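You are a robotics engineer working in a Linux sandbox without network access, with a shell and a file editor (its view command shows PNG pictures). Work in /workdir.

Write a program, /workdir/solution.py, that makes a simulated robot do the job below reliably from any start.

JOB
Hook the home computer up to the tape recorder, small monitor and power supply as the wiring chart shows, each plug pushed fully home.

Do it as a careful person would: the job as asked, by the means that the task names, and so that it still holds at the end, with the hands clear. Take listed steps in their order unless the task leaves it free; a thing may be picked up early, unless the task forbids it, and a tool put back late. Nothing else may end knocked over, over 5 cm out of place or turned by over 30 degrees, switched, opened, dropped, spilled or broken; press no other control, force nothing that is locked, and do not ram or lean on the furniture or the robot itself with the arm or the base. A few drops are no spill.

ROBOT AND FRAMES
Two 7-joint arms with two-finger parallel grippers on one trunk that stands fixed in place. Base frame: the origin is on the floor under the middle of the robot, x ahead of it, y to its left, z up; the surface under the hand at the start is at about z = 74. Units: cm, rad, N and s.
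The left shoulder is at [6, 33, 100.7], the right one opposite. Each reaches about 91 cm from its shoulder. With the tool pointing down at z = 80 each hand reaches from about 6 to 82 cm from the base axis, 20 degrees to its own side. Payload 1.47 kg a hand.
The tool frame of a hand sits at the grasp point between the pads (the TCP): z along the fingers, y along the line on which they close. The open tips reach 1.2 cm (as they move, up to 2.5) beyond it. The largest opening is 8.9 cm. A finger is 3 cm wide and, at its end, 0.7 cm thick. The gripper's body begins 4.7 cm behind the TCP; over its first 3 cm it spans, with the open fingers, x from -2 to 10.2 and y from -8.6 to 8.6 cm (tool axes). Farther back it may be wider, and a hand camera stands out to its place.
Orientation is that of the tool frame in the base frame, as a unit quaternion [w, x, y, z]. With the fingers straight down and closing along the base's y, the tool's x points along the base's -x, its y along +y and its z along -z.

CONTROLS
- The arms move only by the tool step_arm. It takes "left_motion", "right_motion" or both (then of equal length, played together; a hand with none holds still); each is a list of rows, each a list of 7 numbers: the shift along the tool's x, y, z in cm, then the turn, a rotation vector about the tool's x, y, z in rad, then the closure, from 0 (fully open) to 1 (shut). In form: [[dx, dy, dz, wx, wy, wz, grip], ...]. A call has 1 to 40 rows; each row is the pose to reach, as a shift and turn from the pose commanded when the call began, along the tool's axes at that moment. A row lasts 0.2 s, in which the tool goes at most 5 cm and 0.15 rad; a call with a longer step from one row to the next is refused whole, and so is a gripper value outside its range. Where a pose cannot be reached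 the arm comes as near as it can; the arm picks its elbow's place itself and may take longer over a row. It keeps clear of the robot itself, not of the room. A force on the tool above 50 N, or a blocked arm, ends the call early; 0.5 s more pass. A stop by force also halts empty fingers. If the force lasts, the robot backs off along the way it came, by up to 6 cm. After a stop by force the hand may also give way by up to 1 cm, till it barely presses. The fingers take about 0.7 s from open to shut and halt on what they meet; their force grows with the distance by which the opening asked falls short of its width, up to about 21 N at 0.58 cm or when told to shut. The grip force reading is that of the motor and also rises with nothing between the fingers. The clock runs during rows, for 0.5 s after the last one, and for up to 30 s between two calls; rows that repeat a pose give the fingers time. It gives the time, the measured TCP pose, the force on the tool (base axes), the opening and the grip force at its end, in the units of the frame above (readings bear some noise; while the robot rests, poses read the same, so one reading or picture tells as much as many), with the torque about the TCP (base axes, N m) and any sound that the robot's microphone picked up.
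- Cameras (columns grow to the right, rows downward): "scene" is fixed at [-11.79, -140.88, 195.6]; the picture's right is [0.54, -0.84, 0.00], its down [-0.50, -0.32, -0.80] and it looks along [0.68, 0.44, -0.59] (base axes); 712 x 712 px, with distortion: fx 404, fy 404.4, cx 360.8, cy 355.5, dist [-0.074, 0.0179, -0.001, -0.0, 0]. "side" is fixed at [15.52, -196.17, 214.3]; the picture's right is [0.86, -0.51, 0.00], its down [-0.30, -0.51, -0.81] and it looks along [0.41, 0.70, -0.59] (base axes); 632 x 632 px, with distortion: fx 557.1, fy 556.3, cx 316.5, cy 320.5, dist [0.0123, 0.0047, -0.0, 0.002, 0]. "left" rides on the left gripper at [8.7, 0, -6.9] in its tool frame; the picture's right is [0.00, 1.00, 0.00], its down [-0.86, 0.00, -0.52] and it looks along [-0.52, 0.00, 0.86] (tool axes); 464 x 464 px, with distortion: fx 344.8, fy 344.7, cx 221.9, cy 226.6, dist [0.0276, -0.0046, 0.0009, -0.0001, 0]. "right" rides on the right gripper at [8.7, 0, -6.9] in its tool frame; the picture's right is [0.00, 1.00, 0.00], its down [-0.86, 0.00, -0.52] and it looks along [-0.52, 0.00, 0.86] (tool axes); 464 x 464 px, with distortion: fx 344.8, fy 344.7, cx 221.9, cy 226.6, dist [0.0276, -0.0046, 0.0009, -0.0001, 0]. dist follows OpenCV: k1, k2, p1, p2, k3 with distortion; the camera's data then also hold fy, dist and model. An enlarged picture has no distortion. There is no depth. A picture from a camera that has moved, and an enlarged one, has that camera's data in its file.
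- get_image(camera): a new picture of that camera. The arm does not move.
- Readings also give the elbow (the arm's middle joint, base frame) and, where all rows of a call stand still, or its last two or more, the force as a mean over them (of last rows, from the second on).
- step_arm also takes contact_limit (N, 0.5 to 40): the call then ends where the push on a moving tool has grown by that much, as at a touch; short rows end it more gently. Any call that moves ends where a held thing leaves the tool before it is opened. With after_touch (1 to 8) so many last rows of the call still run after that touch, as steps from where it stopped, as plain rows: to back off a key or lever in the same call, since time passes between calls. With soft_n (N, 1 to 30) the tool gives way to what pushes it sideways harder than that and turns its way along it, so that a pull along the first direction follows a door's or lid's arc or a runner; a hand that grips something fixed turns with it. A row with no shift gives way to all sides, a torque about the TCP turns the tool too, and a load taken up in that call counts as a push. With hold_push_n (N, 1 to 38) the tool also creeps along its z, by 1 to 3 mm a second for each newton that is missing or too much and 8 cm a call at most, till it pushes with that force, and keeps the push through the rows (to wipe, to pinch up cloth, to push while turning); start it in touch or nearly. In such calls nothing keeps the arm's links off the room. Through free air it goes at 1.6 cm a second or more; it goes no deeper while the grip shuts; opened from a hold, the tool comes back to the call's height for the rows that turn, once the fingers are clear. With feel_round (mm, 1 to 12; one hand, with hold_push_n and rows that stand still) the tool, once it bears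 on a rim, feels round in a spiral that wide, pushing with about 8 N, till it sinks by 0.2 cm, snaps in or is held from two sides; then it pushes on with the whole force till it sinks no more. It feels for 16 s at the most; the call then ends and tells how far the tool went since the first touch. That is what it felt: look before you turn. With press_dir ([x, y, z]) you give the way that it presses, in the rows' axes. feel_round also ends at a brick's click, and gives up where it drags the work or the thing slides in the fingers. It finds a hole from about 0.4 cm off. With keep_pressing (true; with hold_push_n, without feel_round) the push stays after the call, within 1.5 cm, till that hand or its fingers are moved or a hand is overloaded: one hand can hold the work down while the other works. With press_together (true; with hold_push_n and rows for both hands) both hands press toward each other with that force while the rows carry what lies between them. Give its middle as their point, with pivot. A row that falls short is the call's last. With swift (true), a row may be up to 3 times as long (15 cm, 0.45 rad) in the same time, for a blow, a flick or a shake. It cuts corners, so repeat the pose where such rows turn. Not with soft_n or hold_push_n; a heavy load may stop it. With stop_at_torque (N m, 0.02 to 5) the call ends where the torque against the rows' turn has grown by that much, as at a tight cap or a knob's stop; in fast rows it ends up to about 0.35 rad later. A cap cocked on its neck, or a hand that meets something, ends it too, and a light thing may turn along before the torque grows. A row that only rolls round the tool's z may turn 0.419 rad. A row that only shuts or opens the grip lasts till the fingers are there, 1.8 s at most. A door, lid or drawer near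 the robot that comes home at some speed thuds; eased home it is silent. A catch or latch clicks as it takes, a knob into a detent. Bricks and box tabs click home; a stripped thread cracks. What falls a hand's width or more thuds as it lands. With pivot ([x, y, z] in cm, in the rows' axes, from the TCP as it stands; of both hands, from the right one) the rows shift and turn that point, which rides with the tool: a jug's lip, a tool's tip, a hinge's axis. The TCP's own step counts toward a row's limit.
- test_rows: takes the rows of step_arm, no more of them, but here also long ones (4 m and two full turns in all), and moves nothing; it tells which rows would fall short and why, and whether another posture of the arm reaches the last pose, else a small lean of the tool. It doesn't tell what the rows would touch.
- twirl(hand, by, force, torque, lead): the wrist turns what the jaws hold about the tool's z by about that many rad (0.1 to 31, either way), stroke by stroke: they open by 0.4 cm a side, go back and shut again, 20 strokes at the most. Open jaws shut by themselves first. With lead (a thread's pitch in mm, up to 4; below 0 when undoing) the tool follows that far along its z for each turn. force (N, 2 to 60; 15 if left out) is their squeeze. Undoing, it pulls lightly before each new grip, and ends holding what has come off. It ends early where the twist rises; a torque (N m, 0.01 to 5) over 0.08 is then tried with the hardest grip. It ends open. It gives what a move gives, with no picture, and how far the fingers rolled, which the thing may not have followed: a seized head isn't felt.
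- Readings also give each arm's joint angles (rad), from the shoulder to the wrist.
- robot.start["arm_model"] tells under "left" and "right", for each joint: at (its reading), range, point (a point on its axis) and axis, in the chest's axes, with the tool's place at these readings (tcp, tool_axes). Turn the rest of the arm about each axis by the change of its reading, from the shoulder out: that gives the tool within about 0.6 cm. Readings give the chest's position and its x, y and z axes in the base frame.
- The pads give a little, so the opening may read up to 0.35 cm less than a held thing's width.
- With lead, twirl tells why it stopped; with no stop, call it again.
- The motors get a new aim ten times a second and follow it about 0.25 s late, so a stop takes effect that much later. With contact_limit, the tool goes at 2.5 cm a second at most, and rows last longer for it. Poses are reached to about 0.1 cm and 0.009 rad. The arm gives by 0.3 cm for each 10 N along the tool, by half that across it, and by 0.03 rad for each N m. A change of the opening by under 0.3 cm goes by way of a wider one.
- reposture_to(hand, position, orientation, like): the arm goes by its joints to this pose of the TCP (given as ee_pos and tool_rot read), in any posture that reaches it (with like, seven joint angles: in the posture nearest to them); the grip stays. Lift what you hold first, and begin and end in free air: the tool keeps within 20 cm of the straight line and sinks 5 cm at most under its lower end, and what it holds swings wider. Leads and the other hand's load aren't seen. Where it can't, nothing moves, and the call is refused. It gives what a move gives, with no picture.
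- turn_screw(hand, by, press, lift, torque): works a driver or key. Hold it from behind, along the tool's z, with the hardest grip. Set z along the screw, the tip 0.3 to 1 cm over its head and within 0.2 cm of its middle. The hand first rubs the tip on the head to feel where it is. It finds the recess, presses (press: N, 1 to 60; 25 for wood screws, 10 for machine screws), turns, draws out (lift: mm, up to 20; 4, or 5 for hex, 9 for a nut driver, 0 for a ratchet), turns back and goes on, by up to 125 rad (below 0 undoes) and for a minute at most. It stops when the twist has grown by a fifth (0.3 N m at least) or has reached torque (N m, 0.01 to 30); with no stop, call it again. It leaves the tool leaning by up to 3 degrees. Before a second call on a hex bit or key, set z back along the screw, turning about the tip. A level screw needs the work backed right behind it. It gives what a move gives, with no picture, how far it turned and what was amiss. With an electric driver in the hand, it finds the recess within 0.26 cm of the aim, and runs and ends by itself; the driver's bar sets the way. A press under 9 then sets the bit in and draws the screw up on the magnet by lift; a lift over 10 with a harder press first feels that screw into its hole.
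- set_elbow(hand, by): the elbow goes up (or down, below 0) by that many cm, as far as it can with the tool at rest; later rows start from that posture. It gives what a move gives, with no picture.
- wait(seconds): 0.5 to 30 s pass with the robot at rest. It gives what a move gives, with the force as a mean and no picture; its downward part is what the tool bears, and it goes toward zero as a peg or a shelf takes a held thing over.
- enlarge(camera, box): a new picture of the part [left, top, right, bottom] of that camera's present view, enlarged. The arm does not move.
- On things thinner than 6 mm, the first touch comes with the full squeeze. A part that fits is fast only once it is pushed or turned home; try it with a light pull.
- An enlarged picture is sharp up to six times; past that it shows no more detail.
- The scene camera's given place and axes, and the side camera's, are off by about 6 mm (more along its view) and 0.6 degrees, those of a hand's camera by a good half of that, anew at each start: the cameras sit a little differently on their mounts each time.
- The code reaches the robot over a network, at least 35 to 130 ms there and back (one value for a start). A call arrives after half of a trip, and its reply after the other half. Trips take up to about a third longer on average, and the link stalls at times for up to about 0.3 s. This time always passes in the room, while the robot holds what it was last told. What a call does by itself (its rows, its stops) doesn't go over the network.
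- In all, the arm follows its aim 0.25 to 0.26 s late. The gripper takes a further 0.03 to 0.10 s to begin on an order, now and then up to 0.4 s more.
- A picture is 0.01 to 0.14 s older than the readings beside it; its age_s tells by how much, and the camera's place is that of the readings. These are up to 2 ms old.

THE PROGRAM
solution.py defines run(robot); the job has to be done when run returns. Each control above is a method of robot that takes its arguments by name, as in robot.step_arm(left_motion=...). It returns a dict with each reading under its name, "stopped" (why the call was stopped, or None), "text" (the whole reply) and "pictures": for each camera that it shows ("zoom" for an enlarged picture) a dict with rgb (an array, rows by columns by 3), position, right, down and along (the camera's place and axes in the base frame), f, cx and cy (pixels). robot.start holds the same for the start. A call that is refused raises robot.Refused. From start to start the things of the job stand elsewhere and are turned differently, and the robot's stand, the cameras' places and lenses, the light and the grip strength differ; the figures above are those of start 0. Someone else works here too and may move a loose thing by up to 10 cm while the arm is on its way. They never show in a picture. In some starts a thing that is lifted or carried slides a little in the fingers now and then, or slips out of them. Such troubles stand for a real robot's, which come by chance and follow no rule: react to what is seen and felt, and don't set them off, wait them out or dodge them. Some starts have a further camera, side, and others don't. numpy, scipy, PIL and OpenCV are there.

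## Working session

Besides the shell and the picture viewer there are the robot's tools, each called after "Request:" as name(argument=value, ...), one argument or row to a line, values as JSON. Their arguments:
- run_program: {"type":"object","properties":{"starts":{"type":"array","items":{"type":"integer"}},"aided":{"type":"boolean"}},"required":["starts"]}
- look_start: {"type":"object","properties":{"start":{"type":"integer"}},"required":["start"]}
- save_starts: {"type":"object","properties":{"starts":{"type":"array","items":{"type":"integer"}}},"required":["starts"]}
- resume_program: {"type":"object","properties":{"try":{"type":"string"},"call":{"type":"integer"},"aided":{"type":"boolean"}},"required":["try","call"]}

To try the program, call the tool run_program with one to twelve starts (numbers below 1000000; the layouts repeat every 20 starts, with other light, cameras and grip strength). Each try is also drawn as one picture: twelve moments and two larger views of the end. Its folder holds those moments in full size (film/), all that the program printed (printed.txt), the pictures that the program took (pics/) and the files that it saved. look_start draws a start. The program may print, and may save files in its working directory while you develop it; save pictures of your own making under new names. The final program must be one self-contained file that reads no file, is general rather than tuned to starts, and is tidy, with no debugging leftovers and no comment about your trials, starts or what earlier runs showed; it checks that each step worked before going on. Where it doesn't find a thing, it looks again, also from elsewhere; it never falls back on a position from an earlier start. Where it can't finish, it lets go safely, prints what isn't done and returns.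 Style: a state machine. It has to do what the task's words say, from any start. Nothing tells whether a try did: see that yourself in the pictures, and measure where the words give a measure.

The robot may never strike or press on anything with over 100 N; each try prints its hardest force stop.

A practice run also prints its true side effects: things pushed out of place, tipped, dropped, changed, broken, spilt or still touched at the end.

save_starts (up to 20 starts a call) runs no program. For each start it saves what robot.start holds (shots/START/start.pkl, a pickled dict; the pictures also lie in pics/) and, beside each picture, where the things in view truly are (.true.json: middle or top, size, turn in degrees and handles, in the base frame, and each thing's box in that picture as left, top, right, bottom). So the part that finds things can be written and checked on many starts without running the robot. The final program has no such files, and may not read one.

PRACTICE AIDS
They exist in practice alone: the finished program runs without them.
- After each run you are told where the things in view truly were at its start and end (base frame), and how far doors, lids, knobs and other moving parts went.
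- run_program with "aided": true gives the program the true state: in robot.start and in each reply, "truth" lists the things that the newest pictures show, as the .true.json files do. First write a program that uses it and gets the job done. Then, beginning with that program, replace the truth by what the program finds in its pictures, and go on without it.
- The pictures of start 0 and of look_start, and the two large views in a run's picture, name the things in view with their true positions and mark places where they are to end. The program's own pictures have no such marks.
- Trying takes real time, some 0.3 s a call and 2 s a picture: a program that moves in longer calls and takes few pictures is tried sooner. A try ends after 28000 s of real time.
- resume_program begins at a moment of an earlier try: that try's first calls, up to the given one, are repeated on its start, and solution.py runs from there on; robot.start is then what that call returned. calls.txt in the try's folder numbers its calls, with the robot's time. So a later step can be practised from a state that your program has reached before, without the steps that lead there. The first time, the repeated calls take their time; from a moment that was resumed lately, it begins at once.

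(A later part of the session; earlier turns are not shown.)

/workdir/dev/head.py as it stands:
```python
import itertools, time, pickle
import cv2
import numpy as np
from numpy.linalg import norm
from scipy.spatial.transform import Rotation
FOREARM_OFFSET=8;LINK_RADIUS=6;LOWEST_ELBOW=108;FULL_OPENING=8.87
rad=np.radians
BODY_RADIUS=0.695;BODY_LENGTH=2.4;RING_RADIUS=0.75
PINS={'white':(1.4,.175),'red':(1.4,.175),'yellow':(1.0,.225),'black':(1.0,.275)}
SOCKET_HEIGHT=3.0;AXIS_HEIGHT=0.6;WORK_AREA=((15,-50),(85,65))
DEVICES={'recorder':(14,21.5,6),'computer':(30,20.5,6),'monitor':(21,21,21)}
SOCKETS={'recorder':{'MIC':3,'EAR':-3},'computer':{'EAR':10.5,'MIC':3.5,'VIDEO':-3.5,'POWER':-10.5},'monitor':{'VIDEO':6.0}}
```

```bash
cd /workdir && cat src/50_finding.py
```

```text
# --------------------------------------------------------------------------- finding things in pictures

Sighting = namedtuple("Sighting", "pose quality")


def same_plug(one, other):
    return norm(one.apply([-1.4, 0, 0]) - other.apply([-1.4, 0, 0])) < 1.3


def ring_marks(view, places):
    """For each place: how much it looks like a dark hole in an even collar, and the collar's colour."""
    angles = np.arange(12) * np.pi / 6
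    around = np.c_[np.zeros(12), np.cos(angles), np.sin(angles)]
    hole = view.colour_at(places[:, None] + 0.07 * around[::3]).mean((1, 2))
    collar = view.colour_at(places[:, None] + 0.5 * around)
    light = collar.mean(2)
    shown = view.shows(places[:, None] + around[::3]).all(1)
    return shown * (light.mean(1) - 2.5 * light.std(1) - hole), collar.mean(1)


def ring_places(view, table):
    """Places at the sockets' height that look like a free socket, the likeliest first."""
    light, pixels = view.colours.mean(2), []
    for sigma in (1.0, 2.0, 4.0):
        smooth = cv2.GaussianBlur(light, (0, 0), sigma)
        pits = (smooth == cv2.erode(smooth, np.ones((5, 5)))) & (cv2.GaussianBlur(light, (0, 0), 2 * sigma) > smooth + 0.02)
        pixels.append(np.argwhere(pits)[:, ::-1])
    pixels = np.vstack(pixels)
    if not len(pixels):
        return []
    places = view.at_height(pixels, table + SOCKET_HEIGHT)
    marks, kept = ring_marks(view, places)[0], []
    for k in np.argsort(-marks)[:40]:
        if marks[k] > 0.03 and all(norm(places[k] - other) > 0.6 for other in kept):
            kept.append(places[k])
    return kept


def device_around(view, ring):
    """Which device a socket belongs to, by the tones around it."""
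    collar = ring_marks(view, ring[None])[1][0]
    face = np.median(view.colour_at(ring + [[0, y, z] for y in (-1.5, -1.1, 1.1, 1.5) for z in (-0.5, 0.3)]), 0)
    above = np.median(view.colour_at(ring + [[0, y, z] for y in (-2, -1, 0, 1) for z in (3.9, 4.4)]), 0)
    if face.mean() < collar.mean() - 0.35:
        return "recorder"
    return "computer" if above.mean() > face.mean() else "monitor"


def find_device(views, name, table, filled):
    """The pose of a device that shows a free socket in one of the views, or None."""
    edges, guesses = face_outline(name, filled), []
    axes = np.array([attitude(yaw) for yaw in radians(np.arange(-40, 41, 2.5))])
    for ring in (ring for view in views for ring in ring_places(view, table) if device_around(view, ring) == name):
        for y in (y for label, y in SOCKETS[name].items() if label not in filled):
            places = ring - axes @ [0, y, SOCKET_HEIGHT]
            points, ways = places[:, None] + edges[:, :3] @ axes.transpose(0, 2, 1), edges[:, 3:6] @ axes.transpose(0, 2, 1)
            total, count = 0.0, 30.0
            for view in views:
                shown = view.shows(points)
                total = total + (view.edge_strength(points, ways, round(0.15 * view.scale(ring))) * shown).sum(1)
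                count = count + shown.sum(1)
            k = np.argmax(total / count)
            guesses.append(((total / count)[k], Pose(places[k], axes[k])))
    guesses.sort(key=lambda guess: -guess[0])
    fits = [track_device(views, name, pose, filled) for _, pose in guesses[:3]]
    return max(fits, key=lambda found: found[1], default=(None, 0.0))


def track_device(views, name, guess, filled):
    return fit(views, lambda eye: face_outline(name, filled), guess, [0.25, 0.25, 0, 0.03, 0, 0], [0.15, 0.06])


class TopView:
    """The free part of the table as seen straight from above, resampled from a view."""
    STEP = 0.125

    def __init__(self, view, z, is_free):
        height, width = view.clear.shape
        reach = view.at_height([[0, 0], [width, 0], [0, height], [width, height]], z)[:, :2]
        self.low, high = np.maximum(reach.min(0), WORK_AREA[0]), np.minimum(reach.max(0), WORK_AREA[1])
        xs, ys = (np.arange(a, max(a + 8, b), self.STEP) for a, b in zip(self.low, high))
        self.view = view
        self.points = np.stack([*np.meshgrid(xs, ys, indexing="ij"), np.full((len(xs), len(ys)), z)], -1)
        shown = view.shows(self.points)
        self.free = shown & is_free(self.points)
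        colours = view.colour_at(self.points)
        cast = np.median(colours[self.free], 0) if self.free.any() else 0.0
        self.tones = np.where(shown[..., None], colours - cast, 0).astype(np.float32)
        light, disc = self.tones.mean(-1), cv2.getStructuringElement(cv2.MORPH_ELLIPSE, (21, 21))
        self.ground = ((cv2.medianBlur(np.clip(light * 60 + 128.5, 0, 255).astype(np.uint8), 41) - 128.0) / 60).astype(np.float32)
        self.lighter = light - np.maximum(self.ground, cv2.morphologyEx(light, cv2.MORPH_OPEN, disc))
        self.darker = np.minimum(self.ground, cv2.morphologyEx(light, cv2.MORPH_CLOSE, disc)) - light

    def evidence(self, colour):
        """From 0 to 1: how much each spot has a lead's colour."""
        red, green, blue = np.moveaxis(self.tones, -1, 0)
        plain = np.clip((0.45 - np.ptp(self.tones, axis=-1)) / 0.15, 0, 1)
        measure = {"red": (red - green - 0.4) / 0.25, "yellow": (green - blue - 0.4) / 0.25,
                   "white": (self.lighter - 0.04) / 0.1 * plain,
                   "black": (self.darker - 0.3) / 0.3 * plain}[colour]
        evidence = (np.clip(measure, 0, 1) * self.free).astype(np.float32)
        return cv2.morphologyEx(evidence, cv2.MORPH_CLOSE, cv2.getStructuringElement(cv2.MORPH_ELLIPSE, (7, 7)))

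    def plug_likeness(self, evidence, middles, yaws):
        """How much each place shows a full body with nothing beside or ahead of it and a lead behind."""
        ahead, left = np.c_[np.cos(yaws), np.sin(yaws)], np.c_[-np.sin(yaws), np.cos(yaws)]
        slant = (middles - self.view.camera.p)[:, :2] / (self.view.camera.p[2] - middles[:, 2:])
        wider = np.hypot(1, (slant * left).sum(1))[:, None]
        longer = 0.6 * np.abs((slant * ahead).sum(1))[:, None]

        def patch(x_range, y_range, end=0, image=evidence):
            xs, ys = (grid.ravel() for grid in np.meshgrid(np.linspace(*x_range, 5), np.linspace(*y_range, 5)))
            spots = middles[:, None, :2] + (xs + end * longer)[..., None] * ahead[:, None] \
                + (ys * wider)[..., None] * left[:, None]
            return pick(image, (spots - self.low)[..., ::-1] / self.STEP).reshape(-1, 5, 5)

        body = [patch(xs, (-0.4, 0.4)) for xs in ((0.4, 1.2), (-1.2, -0.4))]
        body += [patch((-1, 1), (0.3 * side, 0.5 * side)) for side in (1, -1)]
        around = [patch(xs, (near * side, (near + 0.3) * side), end).mean((1, 2)) for side in (1, -1)
                  for xs, near, end in (((1.7, 2.4), 0.5, 1), ((-1, 1), 1.0, 0), ((-2.8, -1.9), 0.65, -1))]
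        around.append(patch((3.1, 4.3), (-0.5, 0.5)).max(1).mean(1))
        lead = patch((-4.3, -2.2), (-0.4, 0.4)).max(1).mean(1)
        step = np.abs(np.subtract(*(patch((-1, 1), (1.3 * side, 2.0 * side), image=self.ground).mean((1, 2)) for side in (1, -1))))
        return np.min([part.mean((1, 2)) for part in body], 0) - 0.3 * np.max(around, 0) \
            - np.mean(around, 0) - 0.4 * (1 - lead) - 1.5 * np.maximum(step - 0.08, 0)

    def plugs(self, colour):
        """The plugs of one colour that lie here, the plainest first."""
        evidence = self.evidence(colour)
        blobs, found = cv2.GaussianBlur(evidence, (0, 0), 0.55 / self.STEP), []
        steps = np.arange(-0.6, 0.7, 0.15)
        trials = np.array(list(itertools.product(steps, steps, [0], radians(np.arange(-180, 180, 10)))))
        for _ in range(8):
            peak = np.unravel_index(np.argmax(blobs), blobs.shape)
            if blobs[peak] < 0.4:
                break
            middles = self.points[peak] + trials[:, :3]
            likeness = self.plug_likeness(evidence, middles, trials[:, 3])
            blobs[norm(self.points - self.points[peak], axis=-1) < 1.5] = 0
            k = np.argmax(likeness)
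            guess = Pose(middles[k] + 1.3 * heading(trials[k, 3]), attitude(trials[k, 3]))
            if likeness[k] > 0.2 and self.shows_plug(guess):
                pose, match = fit_plug(self.view, colour, guess, [0.25, 0.12, 0, 0.1, 0, 0], [0.12, 0.05])
                if match > 0.2:
                    found.append(Sighting(pose, likeness[k] + 2 * match))
        found.sort(key=lambda seen: -seen.quality)
        return [seen for k, seen in enumerate(found) if not any(same_plug(seen.pose, other.pose) for other in found[:k])]

    def shows_plug(self, pose):
        return self.view.shows(pose.apply([[x, 0, 0] for x in (2, 0, -2.8, -5)])).all()


def fit_plug(view, colour, guess, spread, blurs, with_pin=True):
    return fit([view], lambda eye: plug_outline(colour, eye, with_pin), guess, spread, blurs)


def find_wall(view, recorder):
    """Where the wall stands that the table ends at, to the left of the recorder, or None."""
    xs, ys = recorder.p[0] + np.arange(-12, 12, 0.5), recorder.p[1] + np.arange(9, 30, 0.1)
    points = np.stack([*np.meshgrid(xs, ys), np.full((len(ys), len(xs)), recorder.p[2])], -1)
    shown = view.shows(points)
    strength = view.edge_strength(points, np.array([1.0, 0, 0]), 1.0)
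    steady = np.array([np.percentile(row[seen], 35) if seen.sum() > 16 else 0 for row, seen in zip(strength, shown)])
    if steady.max() < 0.1:
        return None
    return ys[np.argmax(steady > 0.6 * steady.max())] + 1.2


def find_ring(view, socket):
    """The place of the free socket that shows nearest to where it is expected, or None."""
    places = [place for place in ring_places(view, socket.p[2] - SOCKET_HEIGHT) if norm(place - socket.p) < 2.0]
    guess = Pose(places[0] if places else socket.p, socket.R)
    pose, match = fit([view], ring_outline, guess, [0.2, 0.12, 0, 0, 0, 0], [0.08, 0.03, 0.015])
    return pose.p if ring_marks(view, pose.p[None])[0][0] > 0.1 and match > 0.12 else None


def colour_share(view, plug, colour):
    """The part of a plug's upper side that has the lead's colour."""
    spots = plug.apply([[x, y, 0.6] for x in np.linspace(-2.2, -0.3, 6) for y in (-0.25, 0, 0.25)])
    red, green, blue = view.colour_at(spots).T
    plain = np.maximum(np.abs(red - green), np.abs(green - blue)) < 0.4
    return np.mean({"red": red - green > 0.35, "yellow": (green - blue > 0.35) & (red > green),
                    "white": plain & (green > np.log(110)), "black": plain & (green < np.log(150))}[colour])
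```

```bash
cd /workdir && cat src/60_hand.py src/70_scene.py src/80_planning.py
```

```text
# --------------------------------------------------------------------------- the hands

class Hand:
    """One arm with its gripper and its camera. All hands share the robot's latest readings."""

    def __init__(self, robot, name, readings):
        self.robot, self.name, self.readings = robot, name, readings
        self.side = 1 if name == "left" else -1
        chest = Pose(readings["chest position"], np.array(readings["chest axes"]).T)
        self.arm = ArmModel(readings["arm_model"][name], chest, self.side)
        self.aim, self.closure = self.pose, 0.0
        self.mount_error = Pose(np.zeros(3), np.eye(3))
        self.lens = self._raw_view(readings["pictures"][name])

    @property
    def pose(self):
        w, x, y, z = self.readings[f"{self.name}_tool_rot"]
        return Pose(self.readings[f"{self.name}_ee_pos"], Rotation.from_quat([x, y, z, w]).as_matrix())

    @property
    def force(self):
        return np.array(self.readings[f"{self.name}_ft_force"])

    @property
    def joints(self):
        return np.array(self.readings[f"{self.name}_joint angles"])

    @property
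    def opening(self):
        return self.readings[f"{self.name}_grip_width"]

    def move(self, *goals, stride=3.0, rest=0, guard=None):
        """Go through goals in straight lines; guard (N) stops at a touch. Tells whether it got there."""
        poses = [self.aim]
        for goal in goals or [self.aim]:
            poses += poses[-1].line_to(goal, stride)
        poses = poses[1:] + poses[-1:] * rest
        options = {} if guard is None else {"contact_limit": guard}
        for first in range(0, len(poses), 40):
            part, back = poses[first:first + 40], self.aim.inverse()
            rows = [[*map(float, step.p), *map(float, turn_vector(step.R)), self.closure]
                    for step in (back @ pose for pose in part)]
            self.readings.update(self.robot.step_arm(**{f"{self.name}_motion": rows}, **options))
            self.aim, load = part[-1], norm(self.force)
            if self.readings["stopped"] or norm(self.pose.p - self.aim.p) > 0.5 + 0.07 * load \
                    or norm(turn_vector(self.pose.R.T @ self.aim.R)) > 0.04 + 0.003 * load:
                self.aim = self.pose
                return False
        return True

    def set_opening(self, opening):
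        self.closure = float(np.clip(1 - opening / FULL_OPENING, 0, 1))
        self.move(rest=3)

    def corrected(self, goal, gain=1.0):
        """The aim that takes up the difference between goal and where the tool has come to rest."""
        spin = turn_vector(goal.R @ self.pose.R.T)
        return Pose(self.aim.p + gain * (goal.p - self.pose.p), turn(0.7 * gain * spin) @ self.aim.R)

    def settle(self, goal, tolerance):
        for _ in range(3):
            if norm(goal.p - self.pose.p) < tolerance:
                break
            self.move(self.corrected(goal, 0.8), rest=1)

    def swing(self, goal, joints):
        """Go by the joints to goal, in this posture. Tells whether it got there."""
        x, y, z, w = map(float, Rotation.from_matrix(goal.R).as_quat())
        try:
            self.readings.update(self.robot.reposture_to(
                hand=self.name, position=goal.p.tolist(), orientation=[w, x, y, z], like=joints.tolist()))
        except self.robot.Refused:
            return False
        arrived = not self.readings["stopped"] and norm(self.pose.p - goal.p) < 0.5
        self.aim = goal if arrived else self.pose
        return arrived

    def _raw_view(self, picture):
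        """The picture with its camera in the tool's frame, at the place that the robot gives."""
        view = View(picture)
        view.camera = self.pose.inverse() @ view.camera
        return view

    def view(self, picture):
        """The picture with its camera at the true place, and the fingers marked as hiding the rest."""
        view = self._raw_view(picture)
        view.camera = self.mount_error @ view.camera
        for corners in finger_corners(self.opening):
            view.cover(corners)
        view.camera = self.pose @ view.camera
        return view

    def calibrate(self, picture):
        """Find how the camera sits on its mount from where it shows the open fingertips."""
        views = [self.lens, self._raw_view(picture)]
        seen, match = fit(views, finger_outline, Pose(np.zeros(3), np.eye(3)),
                          [0.25, 0.25, 0.3, 0.005, 0.005, 0.005], [0.2, 0.08, 0.03])
        if match > 0.45:
            self.mount_error = seen.inverse()
        return match > 0.45

    def picture(self):
        return self.robot.get_image(camera=self.name)["pictures"][self.name]

    def look(self):
        return self.view(self.picture())

    def zoom(self, point, radius):
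        """An enlarged view of what lies within radius of point."""
        point = (self.pose @ self.mount_error).inverse().apply(point)
        size = self.lens.clear.shape[0] - 1
        half = int(np.clip(radius * self.lens.scale(point), size / 12, size / 2))
        column, row = (int(np.clip(value, half, size - half)) for value in self.lens.project(point))
        reply = self.robot.enlarge(camera=self.name, box=[column - half, row - half, column + half, row + half])
        return self.view(reply["pictures"]["zoom"])


# --------------------------------------------------------------------------- what is known of the table

class Scene:
    """The devices, the loose plugs and the filled sockets as last seen."""

    def __init__(self):
        self.table, self.wall = ROUGH_TABLE_HEIGHT, None
        self.devices, self.filled = {}, set()
        self.plugs = {colour: [] for colour in PINS}

    def socket(self, link):
        return self.devices[link.device] @ Pose([0, SOCKETS[link.device][link.label], SOCKET_HEIGHT], np.eye(3))

    def filled_labels(self, name):
        return [link.label for link in self.filled if link.device == name]

    def row(self):
        """Roughly the middle of the computer's front, judged from the devices found; None if none is."""
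        beside = {"computer": 0.0, "recorder": 24.0, "monitor": -38.0}
        return next((self.devices[name].p - [0, y, 0] for name, y in beside.items() if name in self.devices), None)

    def obstacles(self):
        """Boxes (frame, low corner, high corner) round the devices, the supply and the plugs in place."""
        boxes = [(pose, [0, -DEVICES[name][0] / 2, 0], [DEVICES[name][1], DEVICES[name][0] / 2, DEVICES[name][2] + 0.2])
                 for name, pose in self.devices.items()]
        if "computer" in self.devices:
            boxes.append((self.devices["computer"], [0.5, -27, 0], [22, -16.5, 9]))
        if "monitor" in self.devices:
            boxes.append((self.devices["monitor"], [-1.5, -10, 1], [0, -4, 5]))
        return boxes + [(self.socket(link), [-4, -0.7, -0.7], [0, 0.7, 0.7]) for link in self.filled]

    def gap(self, points):
        """The least distance from these points to the wall and the obstacles; negative inside them."""
        gaps = [np.inf if self.wall is None else self.wall - points[:, 1].max()]
        for pose, low, high in self.obstacles():
            local = pose.inverse().apply(points)
            gaps.append(np.maximum(low - local, local - high).max(1).min())
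        return min(gaps)

    def is_free(self, points):
        """Which points lie on the open table in front of the devices."""
        free = points[..., 1] < (np.inf if self.wall is None else self.wall - 0.5)
        for name, pose in self.devices.items():
            local = pose.inverse().apply(points)
            free &= (local[..., 0] < -0.6) | (np.abs(local[..., 1]) > DEVICES[name][0] / 2 + 9)
        return free

    def note_devices(self, views, names=DEVICES):
        """Bring the devices' poses up to date where these views show their fronts."""
        for name in names:
            filled, known = self.filled_labels(name), self.devices.get(name)
            if known is not None:
                front = known.apply(face_outline(name, filled)[:, :3])
                if max(view.shows(front).sum() for view in views) < 45:
                    continue
                pose, match = track_device(views, name, known, filled)
                if match > 0.27 and self._rings_show(views, name, pose):
                    self.devices[name] = pose
                    continue
            pose, match = find_device(views, name, self.table, filled)
            if match > 0.3 and self._rings_show(views, name, pose):
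                self.devices[name] = pose

    def _rings_show(self, views, name, pose):
        """Whether most of the free sockets in view are seen where this pose puts them."""
        seen = []
        for label, y in SOCKETS[name].items():
            spots = pose.apply([[0, y + dy, SOCKET_HEIGHT + dz] for dy in (0, -0.12, 0.12) for dz in (0, -0.12, 0.12)])
            showing = [view for view in views if view.shows(spots + [0, 0.7, 0]).all() and view.shows(spots - [0, 0.7, 0]).all()]
            if showing and label not in self.filled_labels(name):
                seen.append(max(ring_marks(view, spots)[0].max() for view in showing) > 0.05)
        return not seen or np.mean(seen) > 0.6

    def note_wall(self, view):
        if "recorder" in self.devices:
            self.wall = find_wall(view, self.devices["recorder"]) or self.wall

    def note_plugs(self, view, colours):
        """Replace what was known of loose plugs in the part of the table that this view shows."""
        for link in self.filled:
            view.cover(self.socket(link).apply(box([-4, -0.8, -0.7], [0, 0.8, 0.7])))
        top = TopView(view, self.table + AXIS_HEIGHT, self.is_free)
        for colour in colours:
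            seen = top.plugs(colour)
            kept = [old for old in self.plugs[colour]
                    if not top.shows_plug(old.pose) and not any(same_plug(old.pose, new.pose) for new in seen)]
            self.plugs[colour] = sorted(seen + kept, key=lambda plug: -plug.quality)

    def forget_plug(self, colour, pose):
        self.plugs[colour] = [plug for plug in self.plugs[colour] if not same_plug(plug.pose, pose)]


# --------------------------------------------------------------------------- grips and postures

class Grip(namedtuple("Grip", "tilt yaw roll opening ahead")):
    """How the fingers meet a lying plug; ahead is how far its body's front stands out before them."""

    def tool(self):
        """The tool's pose in the plug's frame, with the lowest corner of the tips just over the table."""
        behind = self.ahead + FINGER_HALF_WIDTH * np.cos(self.tilt) + FINGER_REACH * np.sin(self.tilt)
        level = tool_pose([-1.4, 0, 0] + (1.4 - behind) * heading(self.yaw), self.tilt, self.yaw, self.roll)
        up = attitude(self.yaw, 0, self.roll)[:, 2]
        lowest = level.apply(fingertips(self.opening))[:, 2].min()
        return level.shifted(up * (0.08 - AXIS_HEIGHT - lowest) / up[2])

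    def held(self):
        """The plug's pose in the tool's frame once the pads have turned it their way."""
        return self.tool().inverse() @ Pose([-1.4, 0, 0] + 1.4 * heading(self.yaw), attitude(self.yaw, 0, self.roll))


Plan = namedtuple("Plan", "hand grip lean direct")
LEANS = radians([-55, -42, -28, -12, 10, 25])
HOVER, HIGH = 9.0, 16.0


def grips_for(link):
    """Grips with which a plug can go straight into this socket, the best first.

    The monitor is tall, so there the hand leans back further to keep the gripper's body off it.
    """
    tilt, ahead = (radians(21), 0.25) if link.device == "monitor" else (radians(14), 0.35)
    return [Grip(tilt, radians(yaw), 0.0, 2.5 + abs(yaw) / 45, ahead) for yaw in (0, 12, -12, 24, -24)]


def rescue_grips():
    """Grips that only serve to lay an awkwardly lying plug somewhere better."""
    return [Grip(radians(tilt), radians(yaw + about), radians(roll), 2.2 + abs(yaw) / 35, -0.2)
            for roll in (0, 8, -8, 15, -15) for yaw in (0, 15, -15, 35, -35)
            for tilt in (14, 25, 0) for about in (0, 180)]


class Planner:
    """Chooses hands, grips and postures that keep off the joints' limits, the wall and the devices."""

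    def __init__(self, scene, hands):
        self.scene, self.hands = scene, hands

    def other(self, hand):
        return next(other for other in self.hands if other is not hand)

    def home(self, hand):
        """Where the wrist has room to turn right round."""
        return tool_pose([34, 25 * hand.side, self.scene.table + 33], radians(8))

    def parking(self, hand):
        y = -34 if hand.side < 0 else 33 if self.scene.wall is None else min(self.scene.wall - 16, 40)
        return tool_pose([32, y, self.scene.table + 34], radians(8), radians(-10 * hand.side))

    def clearance(self, hand, joints):
        """The least distance of the arm and its gripper from the wall, the things and the table."""
        links, tool = hand.arm.links(joints)
        hull = tool.apply(gripper_hull(hand.opening))
        return min(self.scene.gap(links) - LINK_RADIUS, self.scene.gap(hull), hull[:, 2].min() - self.scene.table - 5)

    def room(self, hand, postures):
        """How easy the tightest posture is: 1 is ample, 0 is at a joint's limit or too near something."""
        if postures is None:
            return -np.inf
        least = 1.0
        for joints in postures:
            links = hand.arm.links(joints)[0]
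            least = min(least, hand.arm.spare(joints), (links[0, 2] - LOWEST_ELBOW) / 5,
                        (self.scene.gap(links[:4]) - LINK_RADIUS - 1.5) / 5, (self.scene.gap(links[4:]) - LINK_RADIUS - 0.3) / 2)
        return least

    def posture(self, hand, goal):
        """Joint angles for a pose in free air: with room, and near those that the arm has."""
        postures = [joints for joints in (hand.arm.solve(goal, lean) for lean in LEANS) if joints is not None]
        return max(postures, default=None,
                   key=lambda joints: min(self.room(hand, [joints]), 0.6) - 0.1 * norm(joints - hand.joints))

    def route(self, hand, goal, joints):
        """The stops (pose, posture) on a way to goal by the joints that keeps clear of things, or None."""
        home = self.home(hand)
        leans = [hand.arm.lean(hand.arm.frames(posture)[0]) for posture in (hand.joints, joints)]
        stops = [(home, posture) for posture in (hand.arm.solve(home, lean) for lean in leans) if posture is not None]
        best, best_way = -np.inf, None
        for way in ([], stops[:1], stops[1:], stops):
            postures = [hand.joints] + [posture for _, posture in way] + [joints]
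            passed = np.vstack([np.linspace(a, b, 14)[1:] for a, b in zip(postures, postures[1:])])[:-1]
            least = min(3.0, *(self.clearance(hand, posture) for posture in passed)) - 0.2 * len(way)
            if least > best:
                best, best_way = least, way + [(goal, joints)]
        return best_way if best > 0 else None

    def laying_place(self, link):
        """Where a plug can lie handily in front of its socket."""
        socket = self.scene.socket(link)
        others = [plug.pose.apply([-1.4, 0, 0]) for plugs in self.scene.plugs.values() for plug in plugs]
        places = [Pose(socket.apply([-x, y, AXIS_HEIGHT - SOCKET_HEIGHT]), socket.R) for x in (8, 11, 6) for y in (0, -3, 3)]
        return max(places, key=lambda place: min(4.0, self.scene.gap(place.p[None]) / 2.2,
                                                 *(norm(place.apply([-1.4, 0, 0]) - other) for other in others)))

    def plan(self, link, plug, barred):
        """The best way to take a lying plug to its socket, else to a better place; None if there is none."""
        socket, place = self.scene.socket(link), self.laying_place(link)
        for direct, grips in ((True, grips_for(link)), (False, rescue_grips())):
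            best, best_plan, tried = 0.05, None, 0
            for grip in grips:
                start = plug @ grip.tool()
                if abs(start.R[1, 1]) < 0.25 or start.R[1, 1] < 0 or tried >= 8 \
                        or self.scene.gap(start.apply(gripper_hull(grip.opening))) < 0.8:
                    continue
                tried += 1
                if direct:
                    end = socket @ grip.held().inverse()
                    path = [end.shifted(-5 * socket.R[:, 0] + 2 * UP), end.shifted(socket.R[:, 0]), end.shifted([-4, 0, 9])]
                else:
                    end = self.laying_pose(place, plug, grip)
                    path = [end.shifted(4 * UP), end, end.shifted(HOVER * UP)]
                for hand, lean in itertools.product(self.hands, LEANS):
                    across = max(-hand.side * (pose.p[1] - 6) for pose in (start, end))
                    bonus = 1 - 0.6 * abs(np.sin(grip.yaw)) - abs(grip.roll) - 0.03 * max(across, 0)
                    if bonus <= best or (hand.name, lean) in barred:
                        continue
                    joints = hand.arm.solve(start.shifted(HIGH * UP), lean)
                    if joints is not None and self.room(hand, [joints]) > 0:
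                        room = self.room(hand, hand.arm.follow(joints, [start, start.shifted(4 * UP), *path]))
                        if room * bonus > best:
                            best, best_plan = room * bonus, Plan(hand, grip, lean, direct)
            if best_plan:
                return best_plan
        return None

    @staticmethod
    def laying_pose(place, plug, grip):
        """The tool's pose that lays a plug at place, turned toward its way as far as the wrist may."""
        start = plug @ grip.tool()
        yaw = wrap(plug.yaw + grip.yaw)
        wanted = wrap(place.yaw - yaw) if np.cos(grip.yaw) > 0 else np.clip(wrap(place.yaw - yaw - np.pi), -1.0 - yaw, 1.0 - yaw)
        middle = Pose(plug.apply([-1.4, 0, 0]), np.eye(3))
        return Pose(place.apply([-1.4, 0, 0]), attitude(wanted)) @ middle.inverse() @ start
```

```bash
cd /workdir && cat dev/hand0.py dev/e5.py && cat dev/off.py && ls dev runs runs/007_start17 | head -80
```

```text
class Hand:
    def __init__(self, rig, name):
        self.rig, self.name = rig, name
        st = rig.start
        self.arm = ArmModel(st["arm_model"][name], Pose(st["chest position"], np.array(st["chest axes"]).T))
        self.aim = self.pose
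        self.closure = 0.0 if self.read('grip_width') > 1.6 and self.read('gripper_force') < 5 else 1.0
        if self.closure == 0: self.closure = max(0, 1 - self.read('grip_width') / FULL_OPENING)
    def read(self, key): return self.rig.reply[f"{self.name}_{key}"]
    @property
    def pose(self):
        w, x, y, z = self.read("tool_rot")
        return Pose(self.read("ee_pos"), Rotation.from_quat([x, y, z, w]).as_matrix())
    @property
    def force(self): return np.array(self.read("ft_force"))
    @property
    def joints(self): return np.array(self.read("joint angles"))
    def move(self, *goals, opening=None, stride=3.0, rest=0, **options):
        if opening is not None: self.closure = float(np.clip(1 - opening / FULL_OPENING, 0, 1))
        poses, here = [], self.aim
        for goal in goals or [self.aim]:
            poses += here.line_to(goal, stride); here = goal
        poses += poses[-1:] * rest
        back = self.aim.inverse()
        rows = [[*map(float, (back @ q).p), *map(float, turn_vector((back @ q).R)), self.closure] for q in poses]
        t = time.time()
        L = self.rig.reply = self.rig.robot.step_arm(**{self.name + "_motion": rows}, **options)
        err = self.pose.p - here.p
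        self.aim = self.pose if L["stopped"] or norm(err) > 1.5 or 'hold_push_n' in options else here
        print(' ', self.name[0], len(rows), options or '', self.pose.p.round(2), 'err', err.round(2), 'F', self.force, 'T', self.read('ft_torque'), 'w', self.read('grip_width'), self.read('gripper_force'), 'q', self.joints.round(2), [l for l in L['text'].split('\n') if not l.startswith(('left', 'right', 'chest', 'clock'))], 't', L['clock'], 'rt %.1f' % (time.time() - t))
        return L
    def settle(self, want, tol=0.04, tries=3):
        for _ in range(tries):
            e = want.p - self.pose.p
            if norm(e) < tol: break
            self.move(Pose(self.aim.p + e, self.aim.R), rest=1)
    def repost(self, goal, joints):
        x, y, z, w = Rotation.from_matrix(goal.R).as_quat()
        L = self.rig.reply = self.rig.robot.reposture_to(hand=self.name, position=list(map(float, goal.p)), orientation=[float(v) for v in (w, x, y, z)], like=list(map(float, joints)))
        self.aim = goal
        print('  repost', self.name, joints.round(2), self.joints.round(2), self.pose.p, L['stopped'], L['clock'])
    def seed(self, lean):
        s = (1 if self.name == 'left' else -1) * np.sign(-lean)
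        return [-.9 * np.sign(-lean) * (1 if self.name == 'left' else -1), -.6, .9 * s, 2.3, .6 * s, .8, 2.8 * s]
    def keep(self, L, key, name):
        pic = dict(L['pictures'][key]); pic['name'] = name; pic['hand'] = self.name
        pic['read'] = {k: v for k, v in self.rig.reply.items() if k not in ('pictures', 'text', 'arm_model', 'truth')}
        pic['truth'] = L.get('truth')
        for t in L.get('truth') or []: self.rig.note(t)
        with open('k%03d_%s.pkl' % (self.rig.n, name), 'wb') as f: pickle.dump(pic, f)
        self.rig.n += 1
        return pic
    def pic(self, name): return self.keep(self.rig.robot.get_image(camera=self.name), self.name, name)
    def zoom(self, X, half, name):
        c = self.pose.inverse().apply(X) - [8.7, 0, -6.9]
        c = np.array([[0, 1, 0], [-.8557, 0, -.5175], [-.5175, 0, .8557]]) @ c
        u, v = 222 + 344.8 * c[0] / c[2], 226.6 + 344.8 * c[1] / c[2]
        r = int(min(231, max(39, half / c[2] * 344.8)))
        u = int(np.clip(u, r, 463 - r)); v = int(np.clip(v, r, 463 - r))
        return self.keep(self.rig.robot.enlarge(camera=self.name, box=[u - r, v - r, u + r, v + r]), 'zoom', name)

class Rig:
    def __init__(self, robot):
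        self.robot = robot; self.reply = robot.start; self.n = 0; self.things = {}
        self.start = robot.start if 'arm_model' in robot.start else pickle.load(open('/workdir/shots/0/start.pkl', 'rb'))
        self.left, self.right = Hand(self, 'left'), Hand(self, 'right')
        for t in robot.start.get('truth', []): self.note(t)
    def note(self, t):
        L = self.things.setdefault(t['name'], [])
        if 'plug' in t['name'] and 'black' not in t['name']:
            if L and (len(L) == 2 or norm(np.subtract(L[0]['centre'], t['centre'])) < 5):
                L[int(np.argmin([norm(np.subtract(o['centre'], t['centre'])) for o in L]))] = t
            else: L.append(t)
        else: L[:] = [t]
    def socket(self, n, off):
        t = self.things[n][0]; yw = rad(t['yaw'] + 90)
        return Pose(np.array([*t['centre'][:2], 77.]) - heading(yw) * t['size'][1] / 2 + heading(yw + np.pi / 2) * off, attitude(yw))
    def plug(self, col, i):
        t = sorted(self.things[col + ' plug'], key=lambda t: -t['centre'][1])[i]; yw = rad(t['yaw'] + 90)
        return Pose(np.array(t['centre']) + heading(yw) * (3.8 - t['size'][2] / 2), attitude(yw))

def hold(tilt, ahead=0.35):
    return tool_pose([-(1.5 * np.cos(tilt) + 2.5 * np.sin(tilt) + ahead), 0, 2.5 * np.cos(tilt) + 1.5 * np.sin(tilt) - .52], tilt)
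PIN = {'white': 1.4, 'red': 1.4, 'yellow': 1.0, 'black': 1.0}
JOBS = [('white',0,'tape recorder',-3),('white',1,'home computer',10.5),('red',0,'tape recorder',3),('red',1,'home computer',3.5),('yellow',0,'home computer',-3.5),('yellow',1,'small monitor',6.5),('black',0,'home computer',-10.5)]
def park(h):
    return tool_pose([34, 30, 102], rad(8), rad(-10)) if h.name == 'left' else tool_pose([34, -18, 102], rad(8))

def push(h, start, ax, pin, fmax=17):
    want = 0.; snap = None; f0 = h.force
    side = np.cross(UP, ax); line = start.p.copy()
    for k in range(30):
        p = h.pose; e = line - p.p; e -= ax * (e @ ax)
        spin = turn_vector(start.R @ p.R.T)
        L = h.move(Pose(h.aim.p + 0.9 * e + ax * 0.25, turn(0.7 * spin) @ h.aim.R), rest=2)
        f = h.force - f0; d = (h.pose.p - start.p) @ ax
        if abs(f @ side) > 2: line += side * 0.02 * (f @ side)
        print('      depth %.2f push %.1f side %.1f up %.1f' % (d, -f @ ax, f @ side, f[2]), [(t['name'], t['centre'], t['yaw'], t['tilt']) for t in L.get('truth', []) if 'yaw' in t and norm(np.subtract(t['centre'], p.p)) < 5])
        if 'snap' in L['text'] and snap is None: snap = d
        if -f @ ax > fmax or (snap is not None and d > snap + 1.0): break

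def run(robot):
    rig = Rig(robot); wall = 50.3
    L, Rr = rig.left, rig.right
    Rr.move(tool_pose([34, -10, 101], rad(8)))
    g = tool_pose([34, 27, 101], rad(8), rad(-5)); L.repost(g, L.arm.solve(g, rad(-45), L.seed(-1)))
    for h in (L, Rr):
        h.pic('survey')
        y0 = 27 if h is L else -10
        x = rig.things['power supply'][0]['centre'][0] - 10.5 if 'power supply' in rig.things else 68
        for dy in (9, -9): h.zoom([x, y0 + dy, 77], 12, 'row')
    wall = 50.3 + 5 * round((rig.things['tape recorder'][0]['centre'][1] - 34.5) / 5) if 'tape recorder' in rig.things else 50.3
    for n, c, sz in (('tape recorder', [79.3, 34.5, 77], 21.5), ('home computer', [79.8, 10, 77], 20.5)):
        rig.things.setdefault(n, [dict(centre=c, yaw=-90, size=[0, sz, 0])])
    used = None
    for col, i, dev, off in JOBS:
        print('JOB', col, i, dev)
        H = hold(rad(22 if 'mon' in dev else 14))
        P = rig.plug(col, i); S = rig.socket(dev, off); G = P @ H; E = S @ H
        best = (-9,)
        for h in (L, Rr):
            for ln in (-55, -40, -25, -10, 10, 25):
                q = h.arm.solve(G.shifted([0, 0, 9]), rad(ln), h.seed(ln))
                if q is None: continue
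                r = h.arm.room(h.arm.follow(q, [G, E.shifted([-3, 0, 0]), E.shifted([1.5, 0, 0]), E.shifted([-4, 0, 8])]), wall) - 0.001 * abs(ln)
                if r > best[0]: best = (r, h, q, ln)
        r, h, q, ln = best; print('plan', h.name, r, ln)
        o = L if h is Rr else Rr
        if norm(o.pose.p - park(o).p) > 12: 
            g = park(o); q2 = o.arm.solve(g, rad(-45 if o is L else -10), o.seed(-1)); o.repost(g, q2)
        h.move(h.aim.shifted([0, 0, max(0, 92 - h.aim.p[2])]), opening=2.5)
        hi = G.shifted([0, 0, 16]); h.repost(hi, h.arm.solve(hi, rad(ln), q))
        h.move(G.shifted([0, 0, 9]))
        h.pic(col + '_hover')
        P = rig.plug(col, i); G = P @ H
        h.move(G.shifted([0, 0, 2.5]))
        h.pic(col + '_near')
        h.zoom(P.apply([-1.2, 0, 0]), 3.2, col + '_nearz')
        h.move(G, stride=0.7, rest=1); h.settle(G, 0.06, 2)
        h.move(opening=0, rest=3)
        H = P.inverse() @ h.pose; H.p[1] = 0; H.R = hold(rad(22 if 'mon' in dev else 14)).R
        h.zoom(h.pose.apply([-0.6, 0, 1.6]), 2.0, col + '_shut')
        S = rig.socket(dev, off); ax = S.R[:, 0]; E = S @ H
        low = E.shifted(-ax * (PIN[col] + 1.2) - UP * 1.3)
        h.move(h.aim.shifted([0, 0, 3]), low.shifted(-ax * 1.5 + UP * 2), low, stride=1.5, rest=1)
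        h.pic(col + '_low')
        h.zoom(h.pose.apply([-0.6, 0, 1.6]), 2.0, col + '_held')
        h.zoom(S.p, 1.7, col + '_ring')
        S = rig.socket(dev, off); ax = S.R[:, 0]; E = S @ H
        front = E.shifted(-ax * (PIN[col] + 0.3))
        h.move(front, stride=0.7, rest=1); h.settle(front)
        h.zoom(h.pose.apply([-0.6, 0, 1.6]), 2.0, col + '_front')
        push(h, front, ax, PIN[col])
        h.zoom(h.pose.apply([-0.6, 0, 1.6]), 2.0, col + '_in')
        h.move(h.pose.shifted(-ax * 0.05), rest=1)
        h.move(opening=2.6, rest=2)
        h.move(h.aim.shifted(-ax * 0.6), h.aim.shifted(-ax * 0.6 + UP * 5), stride=1.5)
        h.zoom(S.p - ax, 3, col + '_after')
        h.move(h.aim.shifted(-ax * 5 + UP * 7))
        h.pic(col + '_away')
import glob,os
for f in ('dev/head.py','src/10_geometry.py','src/30_views.py','src/40_shapes.py','src/50_finding.py'): exec(open(f).read())
np.set_printoptions(precision=2,suppress=True,linewidth=160)
I=Pose([0,0,0],np.eye(3))
def tool(r,h):
    w,x,y,z=r[h+'_tool_rot']; return Pose(r[h+'_ee_pos'],Rotation.from_quat([x,y,z,w]).as_matrix())
def load(f): return pickle.load(open(f,'rb'))
def calib(pic,read,h):
    v=View(pic); v.camera=tool(read,h).inverse()@v.camera
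    return fit([v],finger_outline,I,[.25,.25,.3,.005,.005,.005],[.2,.08,.03])[0].inverse()
def view(pic,read,h,C):
    v=View(pic); T=tool(read,h); v.camera=T@C@T.inverse()@v.camera
    for b in finger_corners(read[h+'_grip_width']): v.cover(T.apply(b))
    return v
def true_plugs(truth,col):
    return [Pose(np.array(t['centre'])+heading(rad(t['yaw']+90))*(3.8-t['size'][2]/2),attitude(rad(t['yaw']+90),rad(90-t['tilt'])*0)) for t in truth if t['name']==col+' plug']
def draw(v,items,k=1,gamma=.7):
    im=(255*(np.clip(np.exp(v.colours)-10,0,255)/255)**gamma).astype(np.uint8)[...,::-1].copy()
    if k!=1: im=cv2.resize(im,None,fx=k,fy=k,interpolation=cv2.INTER_CUBIC)
    for P,c in items:
        for u in (v.project(P)+.5)*k-.5: cv2.circle(im,(int(np.clip(u[0]*16,-1e5,1e5)),int(np.clip(u[1]*16,-1e5,1e5))),16,c,-1,cv2.LINE_AA,4)
    return im[::-1,::-1].copy()
def tile(T,cols,out='view/a.png'):
    T=list(T)
    while len(T)%cols: T.append(np.zeros_like(T[0]))
    cv2.imwrite(out,np.vstack([np.hstack(T[i:i+cols]) for i in range(0,len(T),cols)]))
NAMES={'recorder':'tape recorder','computer':'home computer','monitor':'small monitor','supply':'power supply'}
def true_device(truth,n):
    for t in truth or []:
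        if t['name']==NAMES[n]:
            yw=rad(t['yaw']+90); return Pose(np.array([*t['centre'][:2],74.])-heading(yw)*(t['size'][1]/2-(0.7 if n=='monitor' else 0)),attitude(yw))
import json
def startview(i,h):
    s=load(f'shots/{i}/start.pkl'); return view(s['pictures'][h],s,h,Pose(*load(f'shots/{i}/{h}_cal.pkl')))
def alltruth(i): return [t for f in glob.glob(f'shots/{i}/pics/*.true.json') for t in json.load(open(f))['things']]
dev:
base.py
cam.py
e1.py
e2.py
e3.py
e4.py
e5.py
fingers.py
hand0.py
head.py
kin.py
mont.py
off.py
plantest.py
post.py
sheet.py
t1.py
t2.py
t3.py
t4.py
t5.py
t6.py

runs:
002_start2
003_start6
004_start6
005_start6
006_start6
007_start17

runs/007_start17:
calls.txt
film
film.png
k000_survey.pkl
k001_row.pkl
k002_row.pkl
k003_survey.pkl
k004_row.pkl
k005_row.pkl
k006_white_hover.pkl
k007_white_near.pkl
k008_white_nearz.pkl
k009_white_shut.pkl
k010_white_low.pkl
k011_white_held.pkl
k012_white_ring.pkl
k013_white_front.pkl
k014_white_in.pkl
k015_white_after.pkl
k016_white_away.pkl
k017_white_hover.pkl
k018_white_near.pkl
k019_white_nearz.pkl
k020_white_shut.pkl
k021_white_low.pkl
k022_white_held.pkl
k023_white_ring.pkl
k024_white_front.pkl
k025_white_in.pkl
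k026_white_after.pkl
k027_white_away.pkl
k028_red_hover.pkl
k029_red_near.pkl
k030_red_nearz.pkl
k031_red_shut.pkl
k032_red_low.pkl
k033_red_held.pkl
k034_red_ring.pkl
k035_red_front.pkl
k036_red_in.pkl
k037_red_after.pkl
k038_red_away.pkl
pics
printed.txt
solution.py
```

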